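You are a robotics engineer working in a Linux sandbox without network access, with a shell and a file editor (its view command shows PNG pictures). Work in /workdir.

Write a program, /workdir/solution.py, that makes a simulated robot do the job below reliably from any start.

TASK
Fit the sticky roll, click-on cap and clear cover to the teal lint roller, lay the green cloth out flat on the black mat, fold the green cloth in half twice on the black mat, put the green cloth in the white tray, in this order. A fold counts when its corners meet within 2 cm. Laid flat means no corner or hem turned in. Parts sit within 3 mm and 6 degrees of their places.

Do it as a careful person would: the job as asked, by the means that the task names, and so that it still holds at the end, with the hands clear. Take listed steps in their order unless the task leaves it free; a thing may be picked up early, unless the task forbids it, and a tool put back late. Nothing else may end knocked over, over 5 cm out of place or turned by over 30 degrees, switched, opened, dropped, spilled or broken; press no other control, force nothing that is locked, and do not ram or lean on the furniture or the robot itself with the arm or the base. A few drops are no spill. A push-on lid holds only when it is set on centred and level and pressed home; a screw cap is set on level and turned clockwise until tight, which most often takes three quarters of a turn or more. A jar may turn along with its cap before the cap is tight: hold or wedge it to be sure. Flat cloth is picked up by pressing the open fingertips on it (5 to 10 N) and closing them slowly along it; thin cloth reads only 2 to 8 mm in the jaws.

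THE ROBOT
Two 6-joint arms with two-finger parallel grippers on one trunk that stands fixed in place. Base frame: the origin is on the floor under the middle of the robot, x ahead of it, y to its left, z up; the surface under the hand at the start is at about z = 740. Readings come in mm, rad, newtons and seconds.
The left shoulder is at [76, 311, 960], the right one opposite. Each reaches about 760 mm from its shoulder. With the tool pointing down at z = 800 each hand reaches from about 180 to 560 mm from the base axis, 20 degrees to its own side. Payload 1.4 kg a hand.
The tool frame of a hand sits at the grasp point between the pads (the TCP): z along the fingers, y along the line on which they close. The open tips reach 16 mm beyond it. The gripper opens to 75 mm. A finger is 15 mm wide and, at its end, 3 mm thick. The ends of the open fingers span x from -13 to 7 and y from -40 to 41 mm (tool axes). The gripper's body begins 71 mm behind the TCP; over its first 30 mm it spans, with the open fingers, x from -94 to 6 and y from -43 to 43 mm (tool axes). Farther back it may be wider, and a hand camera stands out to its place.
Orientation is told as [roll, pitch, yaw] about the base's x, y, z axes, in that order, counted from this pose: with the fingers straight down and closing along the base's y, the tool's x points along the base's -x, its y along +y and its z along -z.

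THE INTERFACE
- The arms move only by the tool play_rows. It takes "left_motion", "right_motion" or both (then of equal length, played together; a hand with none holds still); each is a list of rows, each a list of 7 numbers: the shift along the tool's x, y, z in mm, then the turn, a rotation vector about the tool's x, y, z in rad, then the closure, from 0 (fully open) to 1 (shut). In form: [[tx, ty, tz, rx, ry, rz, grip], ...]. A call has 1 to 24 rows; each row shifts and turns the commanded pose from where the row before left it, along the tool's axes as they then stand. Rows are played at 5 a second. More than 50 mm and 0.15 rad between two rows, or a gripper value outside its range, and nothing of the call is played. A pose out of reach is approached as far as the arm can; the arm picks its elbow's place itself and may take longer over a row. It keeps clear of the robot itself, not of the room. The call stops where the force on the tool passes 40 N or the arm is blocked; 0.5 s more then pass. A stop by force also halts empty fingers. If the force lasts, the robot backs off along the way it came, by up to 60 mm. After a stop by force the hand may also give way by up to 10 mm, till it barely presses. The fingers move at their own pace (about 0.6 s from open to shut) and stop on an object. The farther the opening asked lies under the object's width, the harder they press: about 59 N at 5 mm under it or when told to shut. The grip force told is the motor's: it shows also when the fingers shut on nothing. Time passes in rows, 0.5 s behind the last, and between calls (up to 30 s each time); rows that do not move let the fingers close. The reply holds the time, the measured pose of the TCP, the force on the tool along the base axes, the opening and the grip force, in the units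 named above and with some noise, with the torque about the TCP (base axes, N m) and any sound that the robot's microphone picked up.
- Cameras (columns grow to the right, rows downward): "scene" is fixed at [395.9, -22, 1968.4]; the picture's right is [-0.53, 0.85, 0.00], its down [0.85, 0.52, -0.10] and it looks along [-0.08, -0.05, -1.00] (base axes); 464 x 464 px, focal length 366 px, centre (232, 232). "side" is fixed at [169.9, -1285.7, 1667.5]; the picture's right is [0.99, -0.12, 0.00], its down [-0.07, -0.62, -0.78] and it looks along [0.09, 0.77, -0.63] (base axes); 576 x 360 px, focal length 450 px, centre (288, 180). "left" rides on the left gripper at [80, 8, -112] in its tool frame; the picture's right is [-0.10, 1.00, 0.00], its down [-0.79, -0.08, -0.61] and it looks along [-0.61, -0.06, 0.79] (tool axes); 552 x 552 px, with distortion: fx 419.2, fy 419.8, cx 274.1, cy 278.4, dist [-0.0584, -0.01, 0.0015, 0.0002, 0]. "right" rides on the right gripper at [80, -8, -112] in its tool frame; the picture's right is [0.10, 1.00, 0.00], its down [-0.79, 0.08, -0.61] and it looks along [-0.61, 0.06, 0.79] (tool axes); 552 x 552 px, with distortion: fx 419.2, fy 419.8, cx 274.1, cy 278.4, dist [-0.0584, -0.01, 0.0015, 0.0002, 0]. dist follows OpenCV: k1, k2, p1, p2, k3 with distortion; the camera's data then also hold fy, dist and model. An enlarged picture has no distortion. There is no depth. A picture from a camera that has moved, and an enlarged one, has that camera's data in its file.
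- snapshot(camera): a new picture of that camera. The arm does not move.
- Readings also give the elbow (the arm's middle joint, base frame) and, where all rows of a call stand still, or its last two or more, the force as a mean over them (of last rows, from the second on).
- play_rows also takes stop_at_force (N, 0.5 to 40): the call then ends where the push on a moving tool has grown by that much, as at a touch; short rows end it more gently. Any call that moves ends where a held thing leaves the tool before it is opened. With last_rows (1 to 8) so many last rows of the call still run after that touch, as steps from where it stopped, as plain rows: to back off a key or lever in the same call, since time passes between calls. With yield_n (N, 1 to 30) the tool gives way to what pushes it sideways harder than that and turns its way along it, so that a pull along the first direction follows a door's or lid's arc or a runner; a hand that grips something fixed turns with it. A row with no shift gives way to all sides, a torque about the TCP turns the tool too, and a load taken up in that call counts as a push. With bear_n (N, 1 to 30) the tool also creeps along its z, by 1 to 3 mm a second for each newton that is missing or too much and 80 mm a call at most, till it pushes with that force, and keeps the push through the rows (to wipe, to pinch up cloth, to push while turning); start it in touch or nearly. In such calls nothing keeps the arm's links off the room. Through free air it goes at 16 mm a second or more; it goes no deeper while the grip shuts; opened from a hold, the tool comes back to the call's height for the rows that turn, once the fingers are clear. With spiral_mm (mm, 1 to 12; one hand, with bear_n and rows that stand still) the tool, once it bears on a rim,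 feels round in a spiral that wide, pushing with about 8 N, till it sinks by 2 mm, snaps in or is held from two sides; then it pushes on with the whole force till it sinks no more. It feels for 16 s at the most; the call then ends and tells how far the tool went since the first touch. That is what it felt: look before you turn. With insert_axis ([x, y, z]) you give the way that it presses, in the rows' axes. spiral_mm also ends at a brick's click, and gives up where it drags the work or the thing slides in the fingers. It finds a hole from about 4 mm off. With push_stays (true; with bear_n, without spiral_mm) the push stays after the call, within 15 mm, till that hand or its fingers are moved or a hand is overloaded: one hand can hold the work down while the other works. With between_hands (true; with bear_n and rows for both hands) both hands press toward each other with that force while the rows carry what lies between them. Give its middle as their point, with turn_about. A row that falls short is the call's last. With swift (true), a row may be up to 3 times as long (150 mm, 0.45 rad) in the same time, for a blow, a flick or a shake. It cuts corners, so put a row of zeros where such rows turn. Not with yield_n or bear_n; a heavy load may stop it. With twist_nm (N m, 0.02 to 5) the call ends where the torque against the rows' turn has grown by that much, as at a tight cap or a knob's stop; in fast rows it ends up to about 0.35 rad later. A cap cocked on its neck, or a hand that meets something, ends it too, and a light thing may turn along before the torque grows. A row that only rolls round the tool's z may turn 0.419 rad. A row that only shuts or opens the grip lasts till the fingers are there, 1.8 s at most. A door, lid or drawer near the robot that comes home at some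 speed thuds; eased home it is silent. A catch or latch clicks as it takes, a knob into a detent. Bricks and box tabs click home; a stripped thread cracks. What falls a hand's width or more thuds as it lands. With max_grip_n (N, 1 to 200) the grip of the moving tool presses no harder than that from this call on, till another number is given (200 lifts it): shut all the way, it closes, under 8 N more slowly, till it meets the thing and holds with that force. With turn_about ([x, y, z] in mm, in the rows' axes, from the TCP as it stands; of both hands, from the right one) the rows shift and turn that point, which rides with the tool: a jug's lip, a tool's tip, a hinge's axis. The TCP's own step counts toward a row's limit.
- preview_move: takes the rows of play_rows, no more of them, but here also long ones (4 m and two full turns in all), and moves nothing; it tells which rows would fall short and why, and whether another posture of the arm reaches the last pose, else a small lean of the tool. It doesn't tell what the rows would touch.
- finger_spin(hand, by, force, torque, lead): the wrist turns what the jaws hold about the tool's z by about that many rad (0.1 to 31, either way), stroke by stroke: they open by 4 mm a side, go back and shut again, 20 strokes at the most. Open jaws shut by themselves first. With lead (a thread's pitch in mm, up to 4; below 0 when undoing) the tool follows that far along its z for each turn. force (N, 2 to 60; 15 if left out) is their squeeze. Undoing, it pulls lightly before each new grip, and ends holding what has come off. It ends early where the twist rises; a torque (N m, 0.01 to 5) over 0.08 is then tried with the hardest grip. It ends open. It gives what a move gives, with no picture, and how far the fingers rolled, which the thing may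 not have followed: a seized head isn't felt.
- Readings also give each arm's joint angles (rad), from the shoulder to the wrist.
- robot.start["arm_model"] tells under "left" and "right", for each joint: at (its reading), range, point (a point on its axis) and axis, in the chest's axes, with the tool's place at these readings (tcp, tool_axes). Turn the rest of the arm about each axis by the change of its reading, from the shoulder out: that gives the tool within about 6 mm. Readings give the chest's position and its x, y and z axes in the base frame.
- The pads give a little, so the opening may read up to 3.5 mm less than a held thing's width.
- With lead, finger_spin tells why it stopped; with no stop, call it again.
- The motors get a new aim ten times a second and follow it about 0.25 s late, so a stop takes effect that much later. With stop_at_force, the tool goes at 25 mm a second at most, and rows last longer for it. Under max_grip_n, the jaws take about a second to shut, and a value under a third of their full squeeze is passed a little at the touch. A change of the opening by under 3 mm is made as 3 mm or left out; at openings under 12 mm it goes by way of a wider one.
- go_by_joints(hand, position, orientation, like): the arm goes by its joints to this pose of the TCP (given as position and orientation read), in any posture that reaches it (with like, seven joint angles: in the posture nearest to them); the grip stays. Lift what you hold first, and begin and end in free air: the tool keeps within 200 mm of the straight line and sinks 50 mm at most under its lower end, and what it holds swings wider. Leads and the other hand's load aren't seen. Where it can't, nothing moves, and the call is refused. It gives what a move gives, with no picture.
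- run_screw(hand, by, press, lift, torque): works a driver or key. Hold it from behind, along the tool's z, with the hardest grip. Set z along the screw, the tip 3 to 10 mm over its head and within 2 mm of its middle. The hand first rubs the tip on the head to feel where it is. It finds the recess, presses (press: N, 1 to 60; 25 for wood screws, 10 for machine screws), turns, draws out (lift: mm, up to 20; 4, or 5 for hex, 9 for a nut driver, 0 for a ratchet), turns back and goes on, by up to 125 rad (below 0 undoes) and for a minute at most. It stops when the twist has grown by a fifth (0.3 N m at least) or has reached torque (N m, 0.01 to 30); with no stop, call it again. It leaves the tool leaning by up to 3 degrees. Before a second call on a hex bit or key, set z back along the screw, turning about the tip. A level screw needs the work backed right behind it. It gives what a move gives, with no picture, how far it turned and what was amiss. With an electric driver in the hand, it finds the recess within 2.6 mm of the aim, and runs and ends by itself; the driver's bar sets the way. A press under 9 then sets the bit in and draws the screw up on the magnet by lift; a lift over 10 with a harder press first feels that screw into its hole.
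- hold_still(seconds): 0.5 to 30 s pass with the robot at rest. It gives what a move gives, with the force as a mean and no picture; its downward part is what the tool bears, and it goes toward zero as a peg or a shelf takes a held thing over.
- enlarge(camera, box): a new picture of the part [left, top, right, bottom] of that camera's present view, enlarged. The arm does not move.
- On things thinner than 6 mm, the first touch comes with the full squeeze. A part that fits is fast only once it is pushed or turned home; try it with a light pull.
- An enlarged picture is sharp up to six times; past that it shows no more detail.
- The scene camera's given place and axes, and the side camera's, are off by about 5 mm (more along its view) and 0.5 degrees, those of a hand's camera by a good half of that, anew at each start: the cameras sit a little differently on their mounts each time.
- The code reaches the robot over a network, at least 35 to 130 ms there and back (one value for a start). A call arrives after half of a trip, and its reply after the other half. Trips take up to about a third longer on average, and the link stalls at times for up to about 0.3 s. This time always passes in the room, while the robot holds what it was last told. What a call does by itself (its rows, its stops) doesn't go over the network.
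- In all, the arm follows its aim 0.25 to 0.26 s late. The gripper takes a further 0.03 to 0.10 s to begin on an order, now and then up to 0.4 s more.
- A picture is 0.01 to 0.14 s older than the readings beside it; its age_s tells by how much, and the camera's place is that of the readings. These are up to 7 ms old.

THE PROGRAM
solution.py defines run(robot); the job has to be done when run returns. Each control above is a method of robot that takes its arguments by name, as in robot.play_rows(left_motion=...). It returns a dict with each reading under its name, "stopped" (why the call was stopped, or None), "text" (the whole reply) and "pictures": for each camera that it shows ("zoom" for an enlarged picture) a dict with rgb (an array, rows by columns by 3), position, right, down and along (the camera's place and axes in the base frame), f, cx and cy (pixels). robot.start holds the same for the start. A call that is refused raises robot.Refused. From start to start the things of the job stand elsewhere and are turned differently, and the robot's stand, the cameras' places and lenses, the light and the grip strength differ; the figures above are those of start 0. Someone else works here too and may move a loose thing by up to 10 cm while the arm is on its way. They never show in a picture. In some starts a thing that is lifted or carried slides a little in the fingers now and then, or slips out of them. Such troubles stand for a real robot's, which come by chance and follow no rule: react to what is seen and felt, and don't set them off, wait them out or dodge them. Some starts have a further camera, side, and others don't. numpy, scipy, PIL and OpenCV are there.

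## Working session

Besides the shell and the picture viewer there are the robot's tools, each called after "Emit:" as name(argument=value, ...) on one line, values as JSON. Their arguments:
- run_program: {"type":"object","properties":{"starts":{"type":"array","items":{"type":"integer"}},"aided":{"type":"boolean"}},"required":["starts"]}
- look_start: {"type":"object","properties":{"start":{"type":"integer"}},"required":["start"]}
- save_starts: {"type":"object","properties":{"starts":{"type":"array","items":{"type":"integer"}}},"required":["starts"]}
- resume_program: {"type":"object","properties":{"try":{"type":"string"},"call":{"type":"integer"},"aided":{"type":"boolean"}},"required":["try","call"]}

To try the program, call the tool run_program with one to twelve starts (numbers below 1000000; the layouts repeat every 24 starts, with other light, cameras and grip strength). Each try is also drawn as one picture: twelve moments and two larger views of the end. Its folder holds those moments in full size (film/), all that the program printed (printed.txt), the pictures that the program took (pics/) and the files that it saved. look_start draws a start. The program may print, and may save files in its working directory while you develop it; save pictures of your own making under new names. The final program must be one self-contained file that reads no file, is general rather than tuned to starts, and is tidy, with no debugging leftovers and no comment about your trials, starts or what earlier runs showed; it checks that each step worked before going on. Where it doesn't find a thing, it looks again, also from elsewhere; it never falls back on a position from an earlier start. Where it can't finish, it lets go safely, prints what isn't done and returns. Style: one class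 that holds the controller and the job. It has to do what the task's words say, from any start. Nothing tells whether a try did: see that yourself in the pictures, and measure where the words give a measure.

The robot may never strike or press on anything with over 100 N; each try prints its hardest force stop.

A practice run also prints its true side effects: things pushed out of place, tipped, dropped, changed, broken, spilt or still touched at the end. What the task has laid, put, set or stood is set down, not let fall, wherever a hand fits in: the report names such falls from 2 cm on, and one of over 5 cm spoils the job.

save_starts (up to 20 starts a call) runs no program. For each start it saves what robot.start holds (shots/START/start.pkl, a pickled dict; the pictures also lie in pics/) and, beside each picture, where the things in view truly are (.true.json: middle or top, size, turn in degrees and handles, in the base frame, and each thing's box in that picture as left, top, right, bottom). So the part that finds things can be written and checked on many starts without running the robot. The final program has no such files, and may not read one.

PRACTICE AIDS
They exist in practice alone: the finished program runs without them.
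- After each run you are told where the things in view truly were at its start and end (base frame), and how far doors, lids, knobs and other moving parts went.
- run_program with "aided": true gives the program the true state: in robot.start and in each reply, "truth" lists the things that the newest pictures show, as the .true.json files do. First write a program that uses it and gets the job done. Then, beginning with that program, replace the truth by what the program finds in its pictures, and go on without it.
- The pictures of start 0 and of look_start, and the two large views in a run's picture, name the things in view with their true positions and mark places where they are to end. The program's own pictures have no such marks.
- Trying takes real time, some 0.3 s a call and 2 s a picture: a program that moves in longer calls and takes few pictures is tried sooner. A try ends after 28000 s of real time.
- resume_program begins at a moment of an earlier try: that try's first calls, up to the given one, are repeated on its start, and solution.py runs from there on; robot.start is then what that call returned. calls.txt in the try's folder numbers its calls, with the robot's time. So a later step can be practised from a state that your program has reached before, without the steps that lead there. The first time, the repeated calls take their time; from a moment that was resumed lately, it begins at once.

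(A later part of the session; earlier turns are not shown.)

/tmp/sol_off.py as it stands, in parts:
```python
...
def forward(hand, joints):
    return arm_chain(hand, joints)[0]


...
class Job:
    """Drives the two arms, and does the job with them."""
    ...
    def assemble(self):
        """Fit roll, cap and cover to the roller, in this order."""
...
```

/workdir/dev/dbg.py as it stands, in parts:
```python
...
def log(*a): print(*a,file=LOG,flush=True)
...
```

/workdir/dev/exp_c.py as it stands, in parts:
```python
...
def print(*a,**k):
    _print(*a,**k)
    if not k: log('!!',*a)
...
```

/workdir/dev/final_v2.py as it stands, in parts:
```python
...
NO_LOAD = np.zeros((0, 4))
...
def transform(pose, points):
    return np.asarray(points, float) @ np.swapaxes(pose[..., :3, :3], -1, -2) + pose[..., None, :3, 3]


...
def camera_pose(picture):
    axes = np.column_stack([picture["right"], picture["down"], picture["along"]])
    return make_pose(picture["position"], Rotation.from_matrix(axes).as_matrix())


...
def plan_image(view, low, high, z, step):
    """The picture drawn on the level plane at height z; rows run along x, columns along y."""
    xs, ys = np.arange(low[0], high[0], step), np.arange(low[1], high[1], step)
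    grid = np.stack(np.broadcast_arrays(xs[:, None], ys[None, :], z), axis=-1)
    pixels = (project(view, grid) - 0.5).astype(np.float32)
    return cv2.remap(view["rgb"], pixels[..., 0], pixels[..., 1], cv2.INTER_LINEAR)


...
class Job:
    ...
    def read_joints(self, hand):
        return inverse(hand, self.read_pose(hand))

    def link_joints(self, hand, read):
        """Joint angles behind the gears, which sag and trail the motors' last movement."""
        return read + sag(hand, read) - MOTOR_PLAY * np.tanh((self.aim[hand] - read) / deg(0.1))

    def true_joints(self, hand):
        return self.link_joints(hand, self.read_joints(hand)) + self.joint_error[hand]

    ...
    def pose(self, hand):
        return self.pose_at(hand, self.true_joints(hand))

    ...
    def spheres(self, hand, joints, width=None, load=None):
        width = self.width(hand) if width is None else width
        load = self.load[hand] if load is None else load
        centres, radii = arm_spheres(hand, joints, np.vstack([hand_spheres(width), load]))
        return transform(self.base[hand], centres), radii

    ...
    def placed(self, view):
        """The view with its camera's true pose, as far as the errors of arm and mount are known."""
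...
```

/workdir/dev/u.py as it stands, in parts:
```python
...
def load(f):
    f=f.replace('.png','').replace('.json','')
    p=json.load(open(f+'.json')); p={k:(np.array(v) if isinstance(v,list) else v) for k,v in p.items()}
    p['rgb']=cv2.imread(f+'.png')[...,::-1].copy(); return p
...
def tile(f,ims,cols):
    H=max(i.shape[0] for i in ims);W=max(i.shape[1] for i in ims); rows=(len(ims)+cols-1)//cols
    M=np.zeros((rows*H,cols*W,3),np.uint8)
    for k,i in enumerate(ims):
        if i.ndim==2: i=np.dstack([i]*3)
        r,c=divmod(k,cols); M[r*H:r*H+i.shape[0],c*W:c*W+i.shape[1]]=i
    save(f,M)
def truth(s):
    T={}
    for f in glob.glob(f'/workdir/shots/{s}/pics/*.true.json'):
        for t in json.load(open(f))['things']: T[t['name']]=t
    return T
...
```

```bash
cd /workdir && cat dev/dbg.py | head -120; cat build.sh; cat dev/tr_asm.py | head -80; cat dev/e1.py
```

```text
# ---- development only
import pickle, time, traceback
np.set_printoptions(precision=1, suppress=True, linewidth=200)
class Spy:
    def __init__(s, robot): s.r=robot; s.start=robot.start; s.Refused=robot.Refused; s.n=0; s.truth=robot.start.get('truth'); s.T={t['name']:t for t in s.truth or []}
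    def __getattr__(s, name):
        def call(**k):
            s.n+=1
            try: r=getattr(s.r,name)(**k)
            except s.Refused as e: log(f'  #{s.n} {name} REFUSED',e); raise
            for t in r.get('truth') or []: s.T[t['name']]=t
            odd=[l for l in r['text'].split('\n') if not l.startswith(('stops so far','left_','right_','chest','time','taken','left joints allow','right joints allow')) and 'f, cx and cy' not in l]
            if odd: log(f'  #{s.n} {name} t={r.get("time")}:',' | '.join(odd)[:330])
            return r
        return call
def dump(name,x): pickle.dump(x,open(name+'.pkl','wb'))
def slim(v): return {k:x for k,x in v.items()}
def state(j): return {k:v for k,v in j.__dict__.items() if k not in ('robot','reading','lens','view')}
def true_obstacles(j):
    T=j.robot.T; o={}
    for n,r,top in [('teal lint roller',34,925),('sticky roll',24,840),('clear cover',28,860),('click-on cap',21,753),('green cloth',120,810)]:
        if n in T: o[n]=[(*T[n]['centre'][:2],r,top)]
    return o
def checkpoint(j,tag,**extra):
    lens={k:dict(v,rgb=v['rgb'].shape) for k,v in j.lens.items()}
    dump('ck_'+tag,dict(state=state(j),lens=lens,n=j.robot.n,T=j.robot.T,extra=extra,reading={k:v for k,v in j.reading.items() if k!='pictures'})); tag.startswith("see") or log("checkpoint",tag,"at call",j.robot.n)
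def restore(robot):
    import base64,zlib
    r=robot.start; key=min(RESUMES,key=lambda k: np.abs(np.subtract(k,[*r['left_position'],*r['right_position'],r['time']])).sum() if 'left_position' in r else abs(k[-1]-r['time'])); C=pickle.loads(zlib.decompress(base64.b64decode(RESUMES[key]))); j=Job.__new__(Job); j.__dict__.update(C['state']); j.robot=Spy(robot); j.robot.n=C['n']; j.robot.T={**C['T'],**j.robot.T}; j.reading=C['reading']
    j.lens={k:dict(v,rgb=np.zeros(v['rgb'],np.uint8)) for k,v in C['lens'].items()}; j.extra=C['extra']; j.stack=[]; [j.__dict__.setdefault(k,v) for k,v in dict(tray=None,view=None,tried=[],toppled=set(),setbacks=0).items()]; return j
def begin(robot):
    if RESUMES: return restore(robot)
    j=Job(Spy(robot)); j.prepare(); checkpoint(j,'cal'); return j
def mine(j,p):
    m=np.array(j.robot.T['black mat']['top']); return (np.array(p)-m)@turn(2,j.mat[2]).T+[j.mat[0],j.mat[1],740]
NAMES={'roller':'teal lint roller','roll':'sticky roll','cap':'click-on cap','cover':'clear cover','cloth':'green cloth'}
VIEWS=[]; T0=time.time(); LOG=open('log.txt','w')
def log(*a): print(*a,file=LOG,flush=True)
def trace(name,post=None):
    f=getattr(Job,name)
    def g(self,*a,**k):
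        self.stack=getattr(self,'stack',[])+[name]
        try: r=f(self,*a,**k)
        finally: self.stack=self.stack[:-1]
        if post: post(self,r,*a,**k)
        return r
    setattr(Job,name,g)
def keep(j,v,*a):
    if 'calibrate' in j.stack: return
    v['tag']=f"{j.robot.n} {'/'.join(j.stack[-2:])}"; VIEWS.append(dict(v,truth=dict(j.robot.T),held=j.held,hold=j.hold,fitted=list(j.fitted),poses=dict(j.poses),width=j.width('left')))
def say(j,*a): log(f"#{j.robot.n} t={j.reading['time']:.0f} r={time.time()-T0:.0f}",*a)
trace('look',keep); trace('calibrate')
def guarded(f):
    def run(robot):
        j=None
        try: j=begin(robot); f(j)
        except Exception: traceback.print_exc(limit=-3); log(traceback.format_exc())
        if j: dump('data',dict(state=state(j),v=VIEWS))
    return run
#!/bin/bash
# usage: build.sh [experiment file [checkpoints...]]
cd /workdir
if [ -n "$1" ]; then cat src/[a-y]_*.py dev/dbg.py "$1" > solution.py; shift
 python3 - "$@" >> solution.py <<'P'
import sys,base64,zlib,pickle
R={}
for f in sys.argv[1:]:
    b=open(f,'rb').read(); C=pickle.loads(b); R[tuple(C['reading']['left_position'])+tuple(C['reading']['right_position'])+(C['reading']['time'],)]=base64.b64encode(zlib.compress(b)); print(f,'resume at call',C['n'],file=sys.stderr)
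print('RESUMES=',R)
P
else cat src/[a-z]_*.py > solution.py; fi
python3 -m py_compile solution.py && date
def terr(j,n,p):
    t=j.robot.T.get(NAMES[n]); return '' if t is None else f"err {midpoint(n,p)[:2]-mine(j,t['centre'])[:2]} true tilt {t['tilt']}"
def pinfo(n,p): return f"{np.round(midpoint(n,p)).astype(int).tolist()} tip {np.degrees(np.arccos(np.clip(p[2,2],-1,1))):.0f}"+('' if on_end(p) else f" rel {np.degrees(wrapped(direction(p[:2,2])-bearing('left',p[:3,3]))):.0f}")
def holdinfo(H): return f"hold u,y,v {H[:3,3]} tilt {np.degrees(np.arctan2(np.hypot(H[0,2],H[1,2]),-H[2,2])):.1f} roll {np.degrees(H[2,1]):.1f}"
trace('measure',lambda j,r,v,n,*a,**k: say(j,'measure',v['camera'],n,pinfo(n,r[0]),round(r[1],2),terr(j,n,r[0])) if v['camera']!='scene' and 'find' not in j.stack else 0)
trace('find',lambda j,r,v,n,*a: say(j,' find',v['camera'],n,r and (pinfo(n,j.poses[n]),terr(j,n,j.poses[n]))) if not r or not upright(j.poses[n]) or j.robot.T.get(NAMES[n],{}).get('tilt',0)>5 else 0)
trace('survey',lambda j,r: (say(j,'survey missing',r,{k:p[:2,3].round() for k,p in j.poses.items()}),checkpoint(j,'see_s%d'%j.robot.n),save_data(j)))
trace('take',lambda j,r,n,*a: say(j,'took',n,j.width('left'),holdinfo(j.hold)))
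trace('inspect_held',lambda j,r,*a: say(j,'inspect',holdinfo(j.hold)))
trace('step',lambda j,r,*a: LOWER.append((j.held_pose()[:3,3]-j.poses['roller'][:3,3],j.force('left'))) if 'lower_on' in j.stack else 0)
LOWER=[]
trace('push_down',lambda j,r,h,f: say(j,' push',f[-1],j.held_pose()[:3,3]-j.poses['roller'][:3,3],j.force('left'),j.width('left')) if j.held and f[-1]>0 else 0)
def lowered(j,r,*a):
    if not r:
        for x in LOWER: log('     ',*x)
    LOWER.clear(); say(j,'lower_on',r)
trace('lower_on',lowered); trace('sight'); trace('set_down',lambda j,r,*a: say(j,'set down',{k:pinfo(k,p) for k,p in j.poses.items()}))
trace('height_on_roller',lambda j,r,n: say(j,'height',n,r,j.robot.T.get(NAMES[n],{}).get('centre'),j.robot.T.get(NAMES['roller'],{}).get('centre')))
trace('withdraw',lambda j,r: say(j,'withdraw'))
trace('fit',lambda j,r,n: checkpoint(j,n))
def save_data(j): dump('data',dict(state=state(j),v=VIEWS))
_print=print
def print(*a,**k):
    _print(*a,**k)
    if not k: log('!!',*a)
@guarded
def run(j):
    j.assemble(); checkpoint(j,'asm'); j.tidy_cloth(); j.park()
```

```bash
cd /workdir && python3 - <<'E'
import sys; sys.path.insert(0,'dev')
from u import *
a=load('runs/052_start0/pics/148_left'); b=load('runs/052_start0/pics/150_side'); c=load('runs/053_start1005/pics/000_side')
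tile('dev/t.png',[a['rgb'],cv2.resize(b['rgb'],None,fx=1.5,fy=1.5),cv2.resize(c['rgb'],None,fx=1.5,fy=1.5),load('runs/053_start1005/pics/000_left')['rgb']],2)
E
```

```text
(no output)
```

View /workdir/dev/t.png

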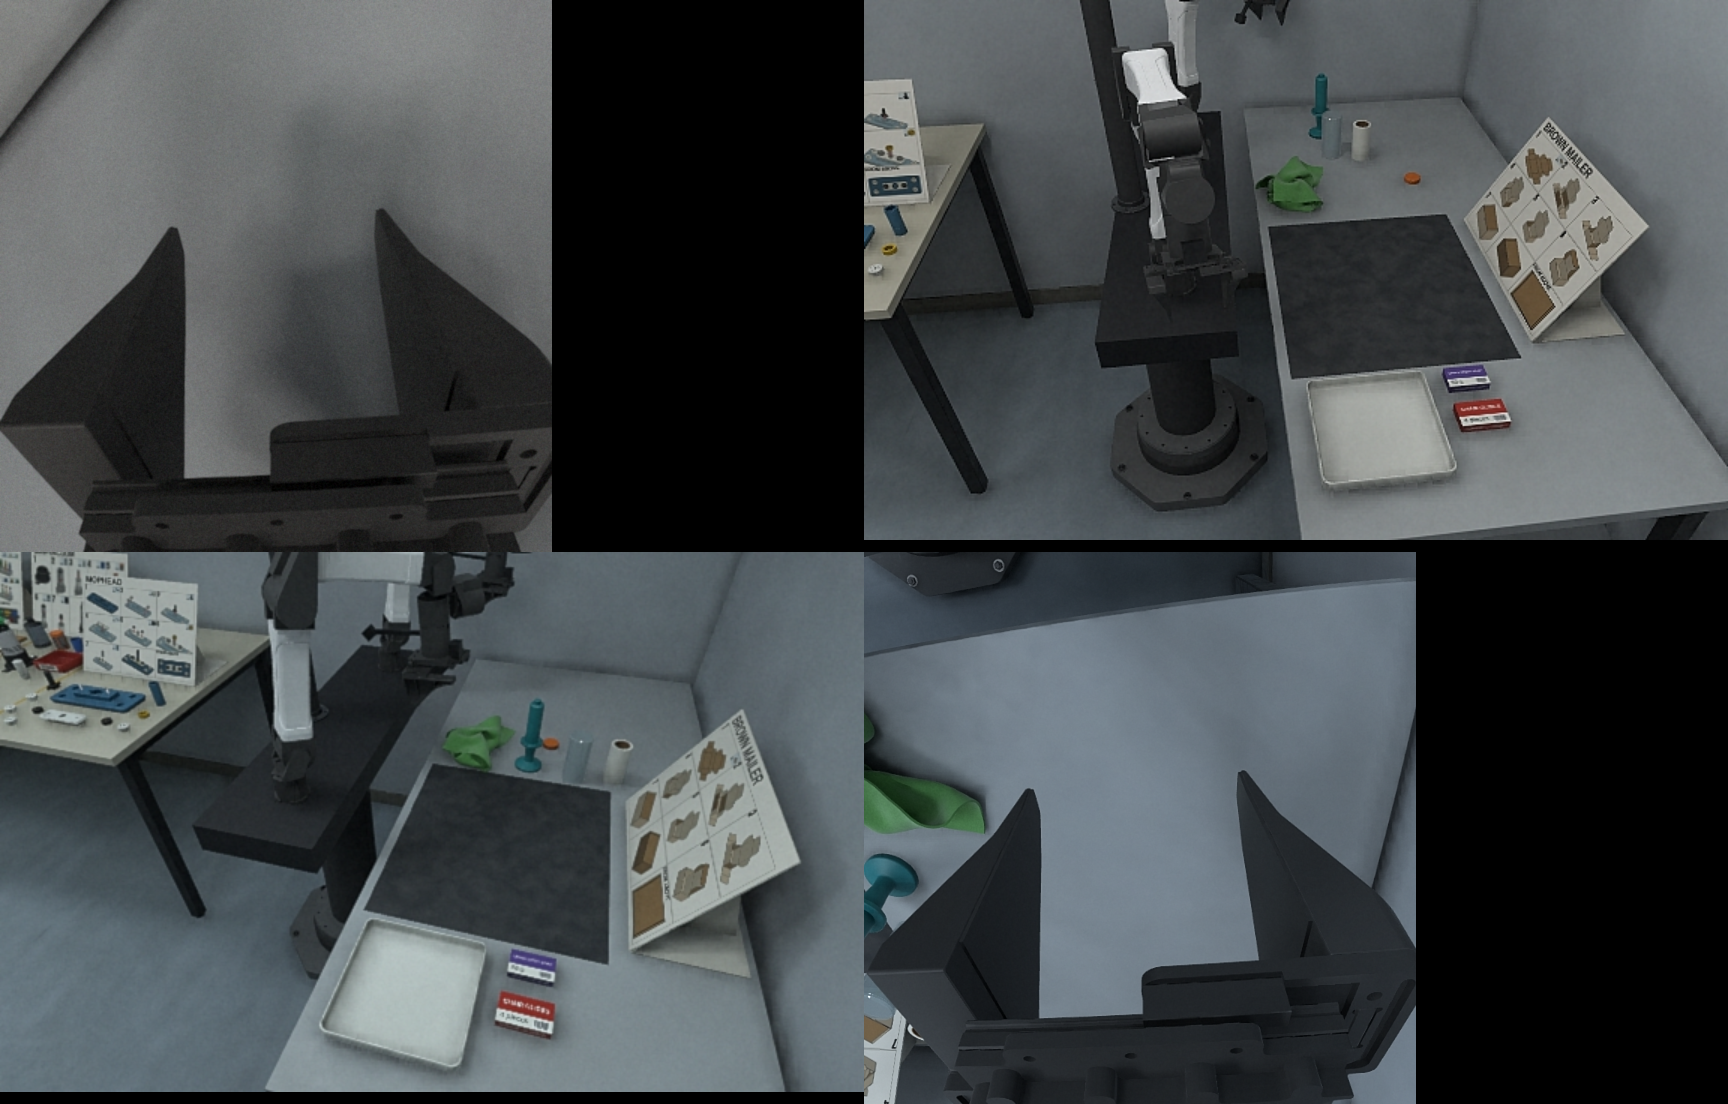

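```bash
cd /workdir && cat > dev/e11.py <<'E'
_play=Job.play
STOPS=[]
def play(j,aims,grips=None,**o):
    a0={h:j.aim[h].copy() for h in aims}
    _pr=j.robot.r.play_rows
    r=_play(j,aims,grips,**o)
    if r:
        np.set_printoptions(precision=2)
        log('STOP',r)
        for h in aims:
            P=np.vstack([a0[h],aims[h]])
            for q in P: log('  ',h,q,forward(h,q)[:3,3].round())
        STOPS.append(r)
        if len(STOPS)>=2: raise KeyError
    return r
Job.play=play
_tu=Job.take_up
def take_up(j,h):
    log('READ',j.reading['text'][:1500]); _tu(j,h)
Job.take_up=take_up
@guarded
def run(j):
    j.assemble()
E
cat dev/tr_asm.py dev/e11.py > dev/exp_c.py; ./build.sh dev/exp_c.py
```

```text
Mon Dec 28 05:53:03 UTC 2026
```

Emit:
run_program(starts=[1005], aided=true)

```text
start 1005: the program ran to its end; ended at 314 s after 221 calls; force stops 0; side effects: none; picture: runs/054_start1005/film.png
truly, at the start (base frame, mm): teal lint roller middle [490.0, 96.0, 832.0], turned -78.0 degrees; sticky roll middle [697.0, 91.0, 790.0], turned 96.0 degrees; clear cover middle [603.0, 72.0, 800.0], turned -51.0 degrees; click-on cap middle [537.0, 200.0, 746.0], turned 129.0 degrees; green cloth middle [345.0, 120.0, 763.0], its own corners [[259.0, 162.0, 743.0], [342.0, 78.0, 741.0], [270.0, 74.0, 766.0], [437.0, 245.0, 744.0]], 23% lying open; black mat top [475.0, -205.0, 740.0], turned -90.0 degrees; cloth tray top [385.0, -585.0, 744.0], turned -90.0 degrees
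truly, at the end (base frame, mm): teal lint roller middle [499.0, 358.0, 832.0], turned -44.0 degrees; sticky roll middle [499.0, 358.0, 864.0], turned 169.0 degrees; clear cover middle [498.0, 358.0, 874.0], turned -18.0 degrees; click-on cap middle [499.0, 358.0, 921.0], turned 152.0 degrees; green cloth middle [345.0, 120.0, 763.0], its own corners [[259.0, 162.0, 743.0], [342.0, 78.0, 741.0], [270.0, 74.0, 766.0], [437.0, 245.0, 744.0]], 23% lying open; black mat top [475.0, -205.0, 740.0], turned -90.0 degrees; cloth tray top [385.0, -585.0, 744.0], turned -90.0 degrees; white tray middle [385.0, -585.0, 752.0], turned -90.0 degrees
```

```bash
cd /workdir && cat > solution.py <<'E'
def run(robot):
    print(robot.start["text"][:1500])
    for c in ("left","side"):
        try: robot.snapshot(camera=c)
        except robot.Refused as e: print(e)
E
```

```text
(no output)
```

Emit:
resume_program(try="053_start1005", call=74)

```text
start 1005: the program ran to its end; ended at 127 s after 2 calls; force stops 0; side effects: none; picture: runs/055_start1005/film.png
truly, at the start (base frame, mm): teal lint roller middle [490.0, 96.0, 832.0], turned -78.0 degrees; sticky roll middle [697.0, 91.0, 790.0], turned 96.0 degrees; clear cover middle [603.0, 72.0, 800.0], turned -51.0 degrees; click-on cap middle [537.0, 200.0, 746.0], turned 129.0 degrees; green cloth middle [345.0, 120.0, 763.0], its own corners [[259.0, 162.0, 743.0], [342.0, 78.0, 741.0], [270.0, 74.0, 766.0], [437.0, 245.0, 744.0]], 23% lying open; black mat top [475.0, -205.0, 740.0], turned -90.0 degrees; cloth tray top [385.0, -585.0, 744.0], turned -90.0 degrees
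truly, at the end (base frame, mm): teal lint roller middle [489.0, 355.0, 832.0], turned -48.0 degrees; sticky roll middle [697.0, 91.0, 790.0], turned 96.0 degrees; clear cover middle [603.0, 72.0, 800.0], turned -51.0 degrees; click-on cap middle [537.0, 200.0, 746.0], turned 129.0 degrees; green cloth middle [345.0, 120.0, 763.0], its own corners [[259.0, 162.0, 743.0], [342.0, 78.0, 741.0], [270.0, 74.0, 766.0], [437.0, 245.0, 744.0]], 23% lying open; black mat top [475.0, -205.0, 740.0], turned -90.0 degrees; cloth tray top [385.0, -585.0, 744.0], turned -90.0 degrees; white tray middle [385.0, -585.0, 752.0], turned -90.0 degrees
time: 126.9
left_position: [93.9, 585.6, 1048.0]
left_orientation: [0.01, -0.513, 1.436]
left_force: [0.5, 0.0, 0.2]
left_mean force: [0.32, 0.61, 0.22]
left_moment: [0.02, -0.03, 0.06]
left_gripper_width: 74.5
left_grip_force: 0.0
left_joint angles: [-1.449, -0.218, 0.0, 1.784, 1.061, 1.574, -0.01]
left_elbow: [56.1, 262.9, 1217.9]
right_position: [106.7, -567.1, 1036.2]
right_orientation: [-0.004, -0.448, -1.396]
right_force: [1.1, -0.6, 0.5]
right_mean force: [0.22, -0.46, 0.34]
right_moment: [0.01, 0.02, -0.02]
right_gripper_width: 75.1
right_grip_force: 0.1
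right_joint angles: [-1.396, -0.229, 0.0, 1.82, 1.101, 1.574, 0.0]
right_elbow: [53.1, -260.9, 1216.8]
left joints allow a turn about the tool's z of: [2.094, -2.094]
chest position: [0.1, 0.0, 960.0]
chest axes: [[1.0, 0.0, 0.0], [0.0, 1.0, 0.0], [0.0, 0.0, 1.0]]
```

Emit:
resume_program(try="053_start1005", call=75)

```text
start 1005: the program ran to its end; ended at 129 s after 2 calls; force stops 1, the hardest at 40 N; side effects: none; picture: runs/056_start1005/film.png
truly, at the start (base frame, mm): teal lint roller middle [490.0, 96.0, 832.0], turned -78.0 degrees; sticky roll middle [697.0, 91.0, 790.0], turned 96.0 degrees; clear cover middle [603.0, 72.0, 800.0], turned -51.0 degrees; click-on cap middle [537.0, 200.0, 746.0], turned 129.0 degrees; green cloth middle [345.0, 120.0, 763.0], its own corners [[259.0, 162.0, 743.0], [342.0, 78.0, 741.0], [270.0, 74.0, 766.0], [437.0, 245.0, 744.0]], 23% lying open; black mat top [475.0, -205.0, 740.0], turned -90.0 degrees; cloth tray top [385.0, -585.0, 744.0], turned -90.0 degrees
truly, at the end (base frame, mm): teal lint roller middle [489.0, 355.0, 832.0], turned -48.0 degrees; sticky roll middle [697.0, 91.0, 790.0], turned 96.0 degrees; clear cover middle [603.0, 72.0, 800.0], turned -51.0 degrees; click-on cap middle [537.0, 200.0, 746.0], turned 129.0 degrees; green cloth middle [345.0, 120.0, 763.0], its own corners [[259.0, 162.0, 743.0], [342.0, 78.0, 741.0], [270.0, 74.0, 766.0], [437.0, 245.0, 744.0]], 23% lying open; black mat top [475.0, -205.0, 740.0], turned -90.0 degrees; cloth tray top [385.0, -585.0, 744.0], turned -90.0 degrees; white tray middle [385.0, -585.0, 752.0], turned -90.0 degrees
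time: 128.9
left_position: [261.2, 627.9, 1014.7]
left_orientation: [-0.133, -0.6, 0.962]
left_force: [0.9, 0.4, 0.4]
left_moment: [0.06, 0.03, -0.02]
left_gripper_width: 74.5
left_grip_force: 0.0
left_joint angles: [-1.098, 0.068, 0.0, 1.688, 0.805, 1.361, -0.115]
left_elbow: [76.8, 334.3, 1223.0]
right_position: [106.9, -567.2, 1036.1]
right_orientation: [-0.003, -0.448, -1.396]
right_force: [-0.3, 0.8, -0.4]
right_moment: [0.03, 0.0, 0.01]
right_gripper_width: 75.1
right_grip_force: 0.1
right_joint angles: [-1.395, -0.227, 0.0, 1.82, 1.101, 1.576, 0.002]
right_elbow: [53.1, -261.0, 1217.0]
left joints allow a turn about the tool's z of: [1.92, -2.269]
chest position: [0.1, 0.0, 960.0]
chest axes: [[1.0, 0.0, 0.0], [0.0, 1.0, 0.0], [0.0, 0.0, 1.0]]
stops so far: 1, the hardest at 40 N
stopped in row 7 (left hand): the force on the tool passed its limit at 40 N (the readings are from after the stop); the commanded pose is now the measured one
```

Emit:
resume_program(try="053_start1005", call=85)

```text
start 1005: the program ran to its end; ended at 142 s after 2 calls; force stops 3, the hardest at 40 N; side effects: none; picture: runs/057_start1005/film.png
truly, at the start (base frame, mm): teal lint roller middle [490.0, 96.0, 832.0], turned -78.0 degrees; sticky roll middle [697.0, 91.0, 790.0], turned 96.0 degrees; clear cover middle [603.0, 72.0, 800.0], turned -51.0 degrees; click-on cap middle [537.0, 200.0, 746.0], turned 129.0 degrees; green cloth middle [345.0, 120.0, 763.0], its own corners [[259.0, 162.0, 743.0], [342.0, 78.0, 741.0], [270.0, 74.0, 766.0], [437.0, 245.0, 744.0]], 23% lying open; black mat top [475.0, -205.0, 740.0], turned -90.0 degrees; cloth tray top [385.0, -585.0, 744.0], turned -90.0 degrees
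truly, at the end (base frame, mm): teal lint roller middle [489.0, 355.0, 832.0], turned -48.0 degrees; sticky roll middle [697.0, 91.0, 790.0], turned 96.0 degrees; clear cover middle [603.0, 72.0, 800.0], turned -51.0 degrees; click-on cap middle [537.0, 200.0, 746.0], turned 129.0 degrees; green cloth middle [345.0, 120.0, 763.0], its own corners [[259.0, 162.0, 743.0], [342.0, 78.0, 741.0], [270.0, 74.0, 766.0], [437.0, 245.0, 744.0]], 23% lying open; black mat top [475.0, -205.0, 740.0], turned -90.0 degrees; cloth tray top [385.0, -585.0, 744.0], turned -90.0 degrees; white tray middle [385.0, -585.0, 752.0], turned -90.0 degrees
time: 142.1
left_position: [291.8, 624.7, 1009.5]
left_orientation: [-0.159, -0.611, 0.886]
left_force: [1.2, 1.2, 0.4]
left_moment: [0.01, 0.01, -0.02]
left_gripper_width: 74.5
left_grip_force: 0.0
left_joint angles: [-1.038, 0.117, 0.0, 1.66, 0.778, 1.326, -0.127]
left_elbow: [85.8, 344.3, 1222.0]
right_position: [106.8, -567.2, 1036.1]
right_orientation: [-0.003, -0.448, -1.396]
right_force: [-0.2, 0.8, -0.4]
right_moment: [0.03, 0.01, 0.01]
right_gripper_width: 75.1
right_grip_force: 0.1
right_joint angles: [-1.395, -0.227, 0.0, 1.82, 1.101, 1.574, 0.002]
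right_elbow: [53.1, -261.0, 1217.0]
left joints allow a turn about the tool's z of: [1.92, -2.269]
chest position: [0.1, 0.0, 960.0]
chest axes: [[1.0, -0.0001, 0.0], [0.0001, 1.0, 0.0], [0.0, 0.0, 1.0]]
stops so far: 3, the hardest at 40 N
stopped in row 8 (left hand): the force on the tool passed its limit at 40 N (the readings are from after the stop); the commanded pose is now the measured one
```

```bash
cd /workdir && ls runs/056_start1005/pics runs/057_start1005/pics runs/055_start1005/pics| tail -40 | tr '\n' ' '; python3 - <<'E'
import sys; sys.path.insert(0,'dev')
from u import *
fs=[sorted(glob.glob(f'runs/{r}_start1005/pics/*_{c}.png'))[-1] for c in ('left','side') for r in ('055','056','057')]
print(fs)
tile('dev/t.png',[load(f)['rgb'] for f in fs],3)
E
```

```text
runs/055_start1005/pics: 095_left.json 095_left.png 096_side.json 096_side.png  runs/056_start1005/pics: 096_left.json 096_left.png 097_side.json 097_side.png  runs/057_start1005/pics: 109_left.json 109_left.png 110_side.json 110_side.png ['runs/055_start1005/pics/095_left.png', 'runs/056_start1005/pics/096_left.png', 'runs/057_start1005/pics/109_left.png', 'runs/055_start1005/pics/096_side.png', 'runs/056_start1005/pics/097_side.png', 'runs/057_start1005/pics/110_side.png']
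```

View /workdir/dev/t.png

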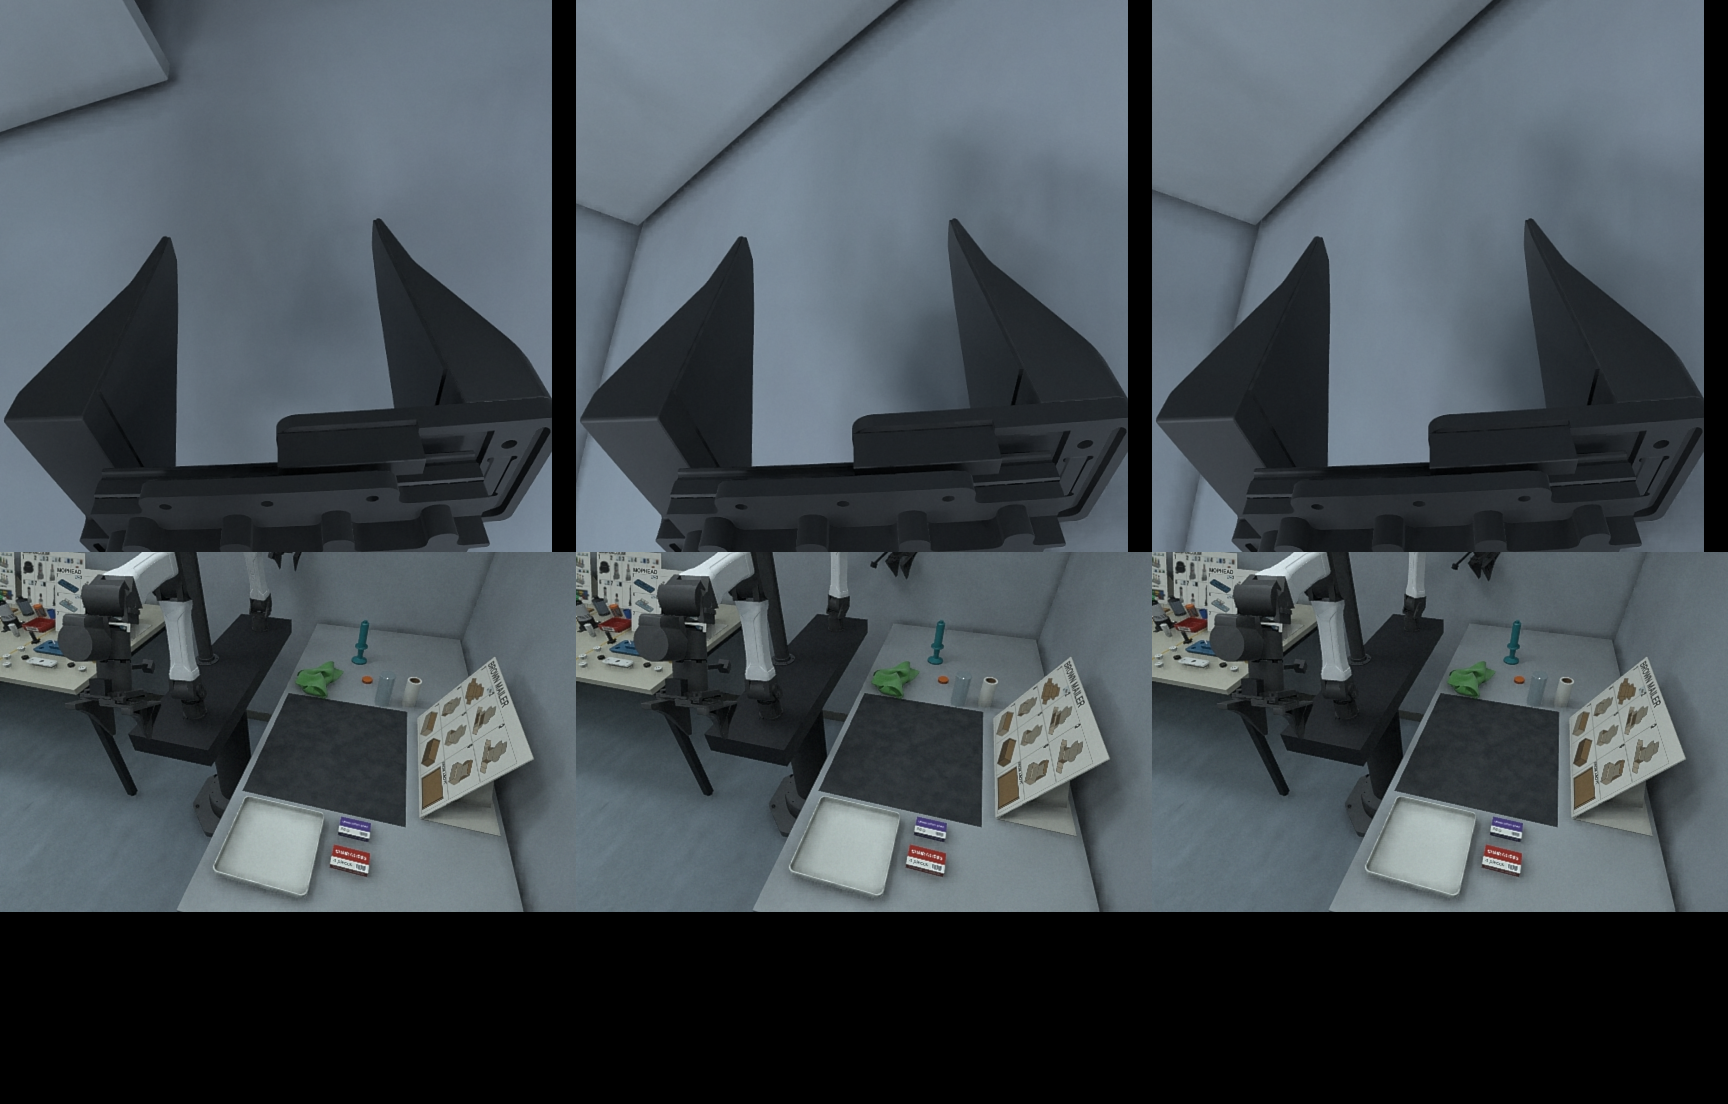

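```bash
cd /workdir && python3 - <<'E'
import sys; sys.path.insert(0,'dev')
from u import *
def back(p,uv,z=740):
    uv=np.array(uv,float)
    K=np.array([[p['f'],0,p['cx']],[0,p.get('fy',p['f']),p['cy']],[0,0,1]])
    xy=cv2.undistortPoints(uv[:,None],K,np.array(p['dist']) if 'dist' in p else None)[:,0]
    d=p['along']+xy[:,:1]*p['right']+xy[:,1:]*p['down']
    return p['position']+d*((z-p['position'][2])/d[:,2:])
print(back(load('runs/056_start1005/pics/096_left'),[[64,226],[320,0]]))
print(back(load('runs/057_start1005/pics/109_left'),[[104,226],[340,0]]))
print(back(load('runs/055_start1005/pics/095_left'),[[168,78],[0,131]]))
print(back(load('runs/056_start1005/pics/097_side'),[[318,72],[462,87],[177,357],[523,357]]))
print(back(load('runs/052_start0/pics/148_left'),[[0,135],[108,0]]))
print(back(load('runs/052_start0/pics/150_side'),[[254,72],[399,65],[572,336]]))
print(truth(0)['black mat'])
E
ls shots | tr '\n' ' '; grep -n "TABLE_HIGH" src/*
```

```text
[[1008.53  775.9   740.  ]
 [ 329.23  731.07  740.  ]]
[[1019.63  771.69  740.  ]
 [ 361.5   729.55  740.  ]]
[[225.75 749.51 740.  ]
 [448.87 760.85 740.  ]]
[[ 233.91  687.17  740.  ]
 [ 940.32  702.87  740.  ]
 [ 232.66 -776.45  740.  ]
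 [ 930.4  -584.91  740.  ]]
[[815.13 742.64 740.  ]
 [523.89 721.48 740.  ]]
[[ 237.07  667.41  740.  ]
 [ 932.3   663.09  740.  ]
 [ 884.07 -787.55  740.  ]]
{'name': 'black mat', 'top': [475.0, -205.0, 740.0], 'size': [490.0, 440.0], 'yaw': -90.0}
0 1 10 11 12 13 14 15 16 17 18 19 2 20 21 22 23 3 4 5 6 7 8 9 src/a_head.py:62:TABLE_LOW, TABLE_HIGH = np.array([-240.0, -560.0]), np.array([450.0, 900.0])  # from the mat's middle
src/c_ctrl.py:194:            gaps += [self.mat[0] + TABLE_HIGH[0] + 40.0 - x, self.mat[1] + TABLE_HIGH[1] + 40.0 - y]
src/d_roller.py:96:        middle, low, high = self.mat[:2], self.mat[:2] + TABLE_LOW * [1, 0.4], self.mat[:2] + TABLE_HIGH
src/d_roller.py:450:        plan = plan_image(view, low, self.mat[:2] + TABLE_HIGH, TABLE + 10.0, step)
src/e_cloth.py:18:        low, high = self.mat[:2] + TABLE_LOW, self.mat[:2] + TABLE_HIGH
```

```bash
cd /workdir && cat > dev/wall.py <<'E'
import sys,pickle; sys.path.insert(0,'dev')
from u import *
from u import truth as TR
src=open('dev/final_v2.py').read(); exec(src)
D=pickle.load(open('runs/054_start1005/data.pkl','rb')); S=D['state']; print(S['mat'])
j=Job.__new__(Job); j.__dict__.update(S)
for pos,ori in (([261.2,627.9,1014.7],[-0.133,-0.6,0.962]),([291.8,624.7,1009.5],[-0.159,-0.611,0.886]),([93.9,585.6,1048.0],[0.01,-0.513,1.436])):
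    j.reading={'left_position':pos,'left_orientation':ori,'left_gripper_width':75}
    j.aim['left']=j.read_joints('left')
    c,r=j.spheres('left',j.true_joints('left'),load=NO_LOAD); k=np.argmax(c[:,1]+r); print('max y',(c[:,1]+r).max(),c[k],r[k], transform(np.linalg.inv(j.pose('left')),c[k][None]), 'tcp',j.pose('left')[:3,3])
ims=[]
def mark(im,low,step,maty):
    for d in (860,880,900,920,940):
        col=int((maty+d-low[1])/step); im[::6,col]=(255,0,0) if d==900 else (255,255,0)
for r,f,pos,ori in (('056','096',[261.2,627.9,1014.7],[-0.133,-0.6,0.962]),('055','095',[93.9,585.6,1048.0],[0.01,-0.513,1.436])):
    p=load(f'runs/{r}_start1005/pics/{f}_left')
    K=np.array([[p['f'],0,p['cx']],[0,p.get('fy',p['f']),p['cy']],[0,0,1]])
    j.reading={'left_position':pos,'left_orientation':ori,'left_gripper_width':75}; j.aim['left']=j.read_joints('left')
    v=j.placed(dict(camera='left',rgb=cv2.undistort(p['rgb'],K,np.array(p['dist'])),f=p['f'],centre=np.array([p['cx'],p['cy']]),joints=j.link_joints('left',j.read_joints('left'))))
    low=np.array([150,500.]); im=plan_image(v,low,(1050,850),740,1.5); mark(im,low,1.5,S['mat'][1]); ims.append(im)
for s in range(24):
    m=TR(s)['black mat']['top']
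    if m[1]<-200 and len(ims)<7:
        p=load(f'shots/{s}/pics/000_scene'); v=dict(rgb=p['rgb'],f=p['f'],centre=np.array([p['cx'],p['cy']]),pose=camera_pose(p))
        im=plan_image(v,low,(1050,850),740,1.5); mark(im,low,1.5,m[1]); ims.append(im); print(s,m)
tile('dev/t.png',[np.clip(i*1.5,0,255).astype(np.uint8) for i in ims],7)
E
python3 dev/wall.py
```

```text
[ 472.66 -206.84   -0.  ]
max y 694.3848832830106 [ 251.49  682.38 1085.64] 12.0 [[-80.   49.5 -50. ]] tcp [ 268.41  612.   1007.47]
max y 693.4780687329567 [ 285.77  681.48 1079.89] 12.0 [[-80.   49.5 -50. ]] tcp [ 298.25  609.45 1002.39]
max y 636.6577334918977 [  66.56  624.66 1120.22] 12.0 [[-80.   49.5 -50. ]] tcp [ 106.6   566.84 1040.2 ]
0 [475.0, -205.0, 740.0]
5 [425.0, -205.0, 740.0]
8 [425.0, -205.0, 740.0]
21 [475.0, -205.0, 740.0]
```

View /workdir/dev/t.png

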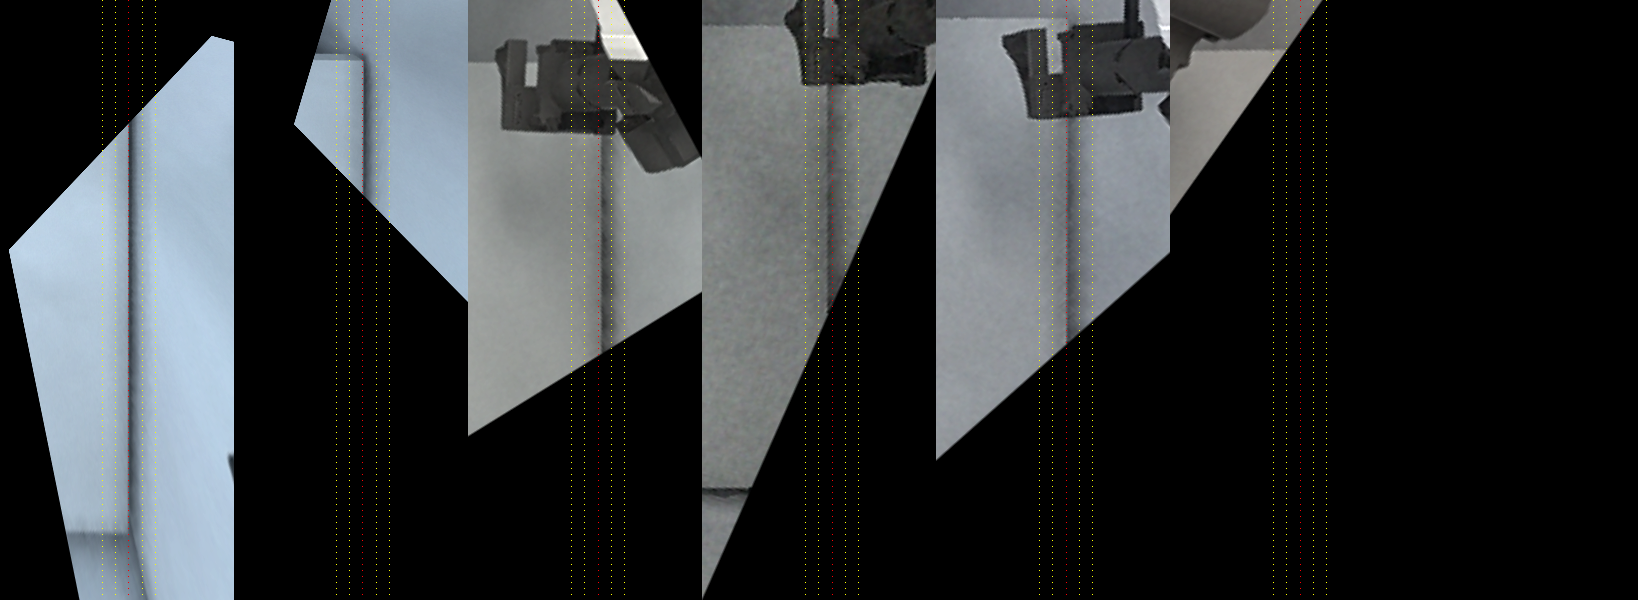

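```bash
cd /workdir && sed -i 's/gaps += \[self.mat\[0\] + TABLE_HIGH\[0\] + 40.0 - x, self.mat\[1\] + TABLE_HIGH\[1\] + 40.0 - y\]/gaps += [self.mat[0] + TABLE_HIGH[0] - x, self.mat[1] + TABLE_HIGH[1] - y]/' src/c_ctrl.py && grep -n TABLE_HIGH src/c_ctrl.py; grep -n go_by runs/053_start1002/calls.txt; tail -45 runs/053_start1002/calls.txt | tr '\n' ';'; python3 - <<'E'
import sys; sys.path.insert(0,'dev')
from u import *
fs=sorted(glob.glob('runs/053_start1002/pics/*_zoom.png'))[-20:]
print(fs)
tile('dev/t.png',[cv2.resize(load(f)['rgb'],(380,380)) for f in fs],5)
E
```

```text
194:            gaps += [self.mat[0] + TABLE_HIGH[0] - x, self.mat[1] + TABLE_HIGH[1] - y]
1:1 0.9 s go_by_joints
2:2 1.7 s go_by_joints
333:333 575.9 s go_by_joints
418 764.2 s play_rows;419 765.3 s play_rows;420 767.7 s play_rows;421 771.7 s play_rows;422 771.8 s enlarge;423 773.9 s play_rows;424 774.8 s play_rows;425 775.7 s play_rows;426 776.9 s play_rows;427 779.1 s play_rows;428 780.1 s play_rows;429 781.8 s play_rows;430 782.8 s play_rows;431 785.6 s play_rows;432 787.0 s play_rows;433 788.5 s play_rows;434 789.5 s play_rows;435 791.1 s play_rows;436 795.8 s play_rows;437 795.9 s enlarge;438 796.1 s enlarge;439 796.4 s enlarge;440 798.7 s enlarge;441 802.6 s play_rows;442 807.6 s play_rows;443 809.0 s play_rows;444 810.5 s play_rows;445 811.5 s play_rows;446 814.1 s play_rows;447 817.4 s play_rows;448 820.4 s play_rows;449 824.5 s play_rows;450 826.1 s play_rows;451 827.8 s play_rows;452 828.8 s play_rows;453 830.0 s play_rows;454 831.5 s play_rows;455 832.9 s play_rows;456 833.9 s play_rows;457 835.7 s play_rows;458 840.1 s play_rows;459 840.3 s enlarge;460 842.6 s enlarge;461 845.0 s enlarge;462 845.2 s enlarge;['runs/053_start1002/pics/382_zoom.png', 'runs/053_start1002/pics/400_zoom.png',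 'runs/053_start1002/pics/401_zoom.png', 'runs/053_start1002/pics/420_zoom.png', 'runs/053_start1002/pics/421_zoom.png', 'runs/053_start1002/pics/439_zoom.png', 'runs/053_start1002/pics/440_zoom.png', 'runs/053_start1002/pics/449_zoom.png', 'runs/053_start1002/pics/450_zoom.png', 'runs/053_start1002/pics/462_zoom.png', 'runs/053_start1002/pics/463_zoom.png', 'runs/053_start1002/pics/472_zoom.png', 'runs/053_start1002/pics/488_zoom.png', 'runs/053_start1002/pics/489_zoom.png', 'runs/053_start1002/pics/490_zoom.png', 'runs/053_start1002/pics/491_zoom.png', 'runs/053_start1002/pics/511_zoom.png', 'runs/053_start1002/pics/512_zoom.png', 'runs/053_start1002/pics/513_zoom.png', 'runs/053_start1002/pics/514_zoom.png']
```

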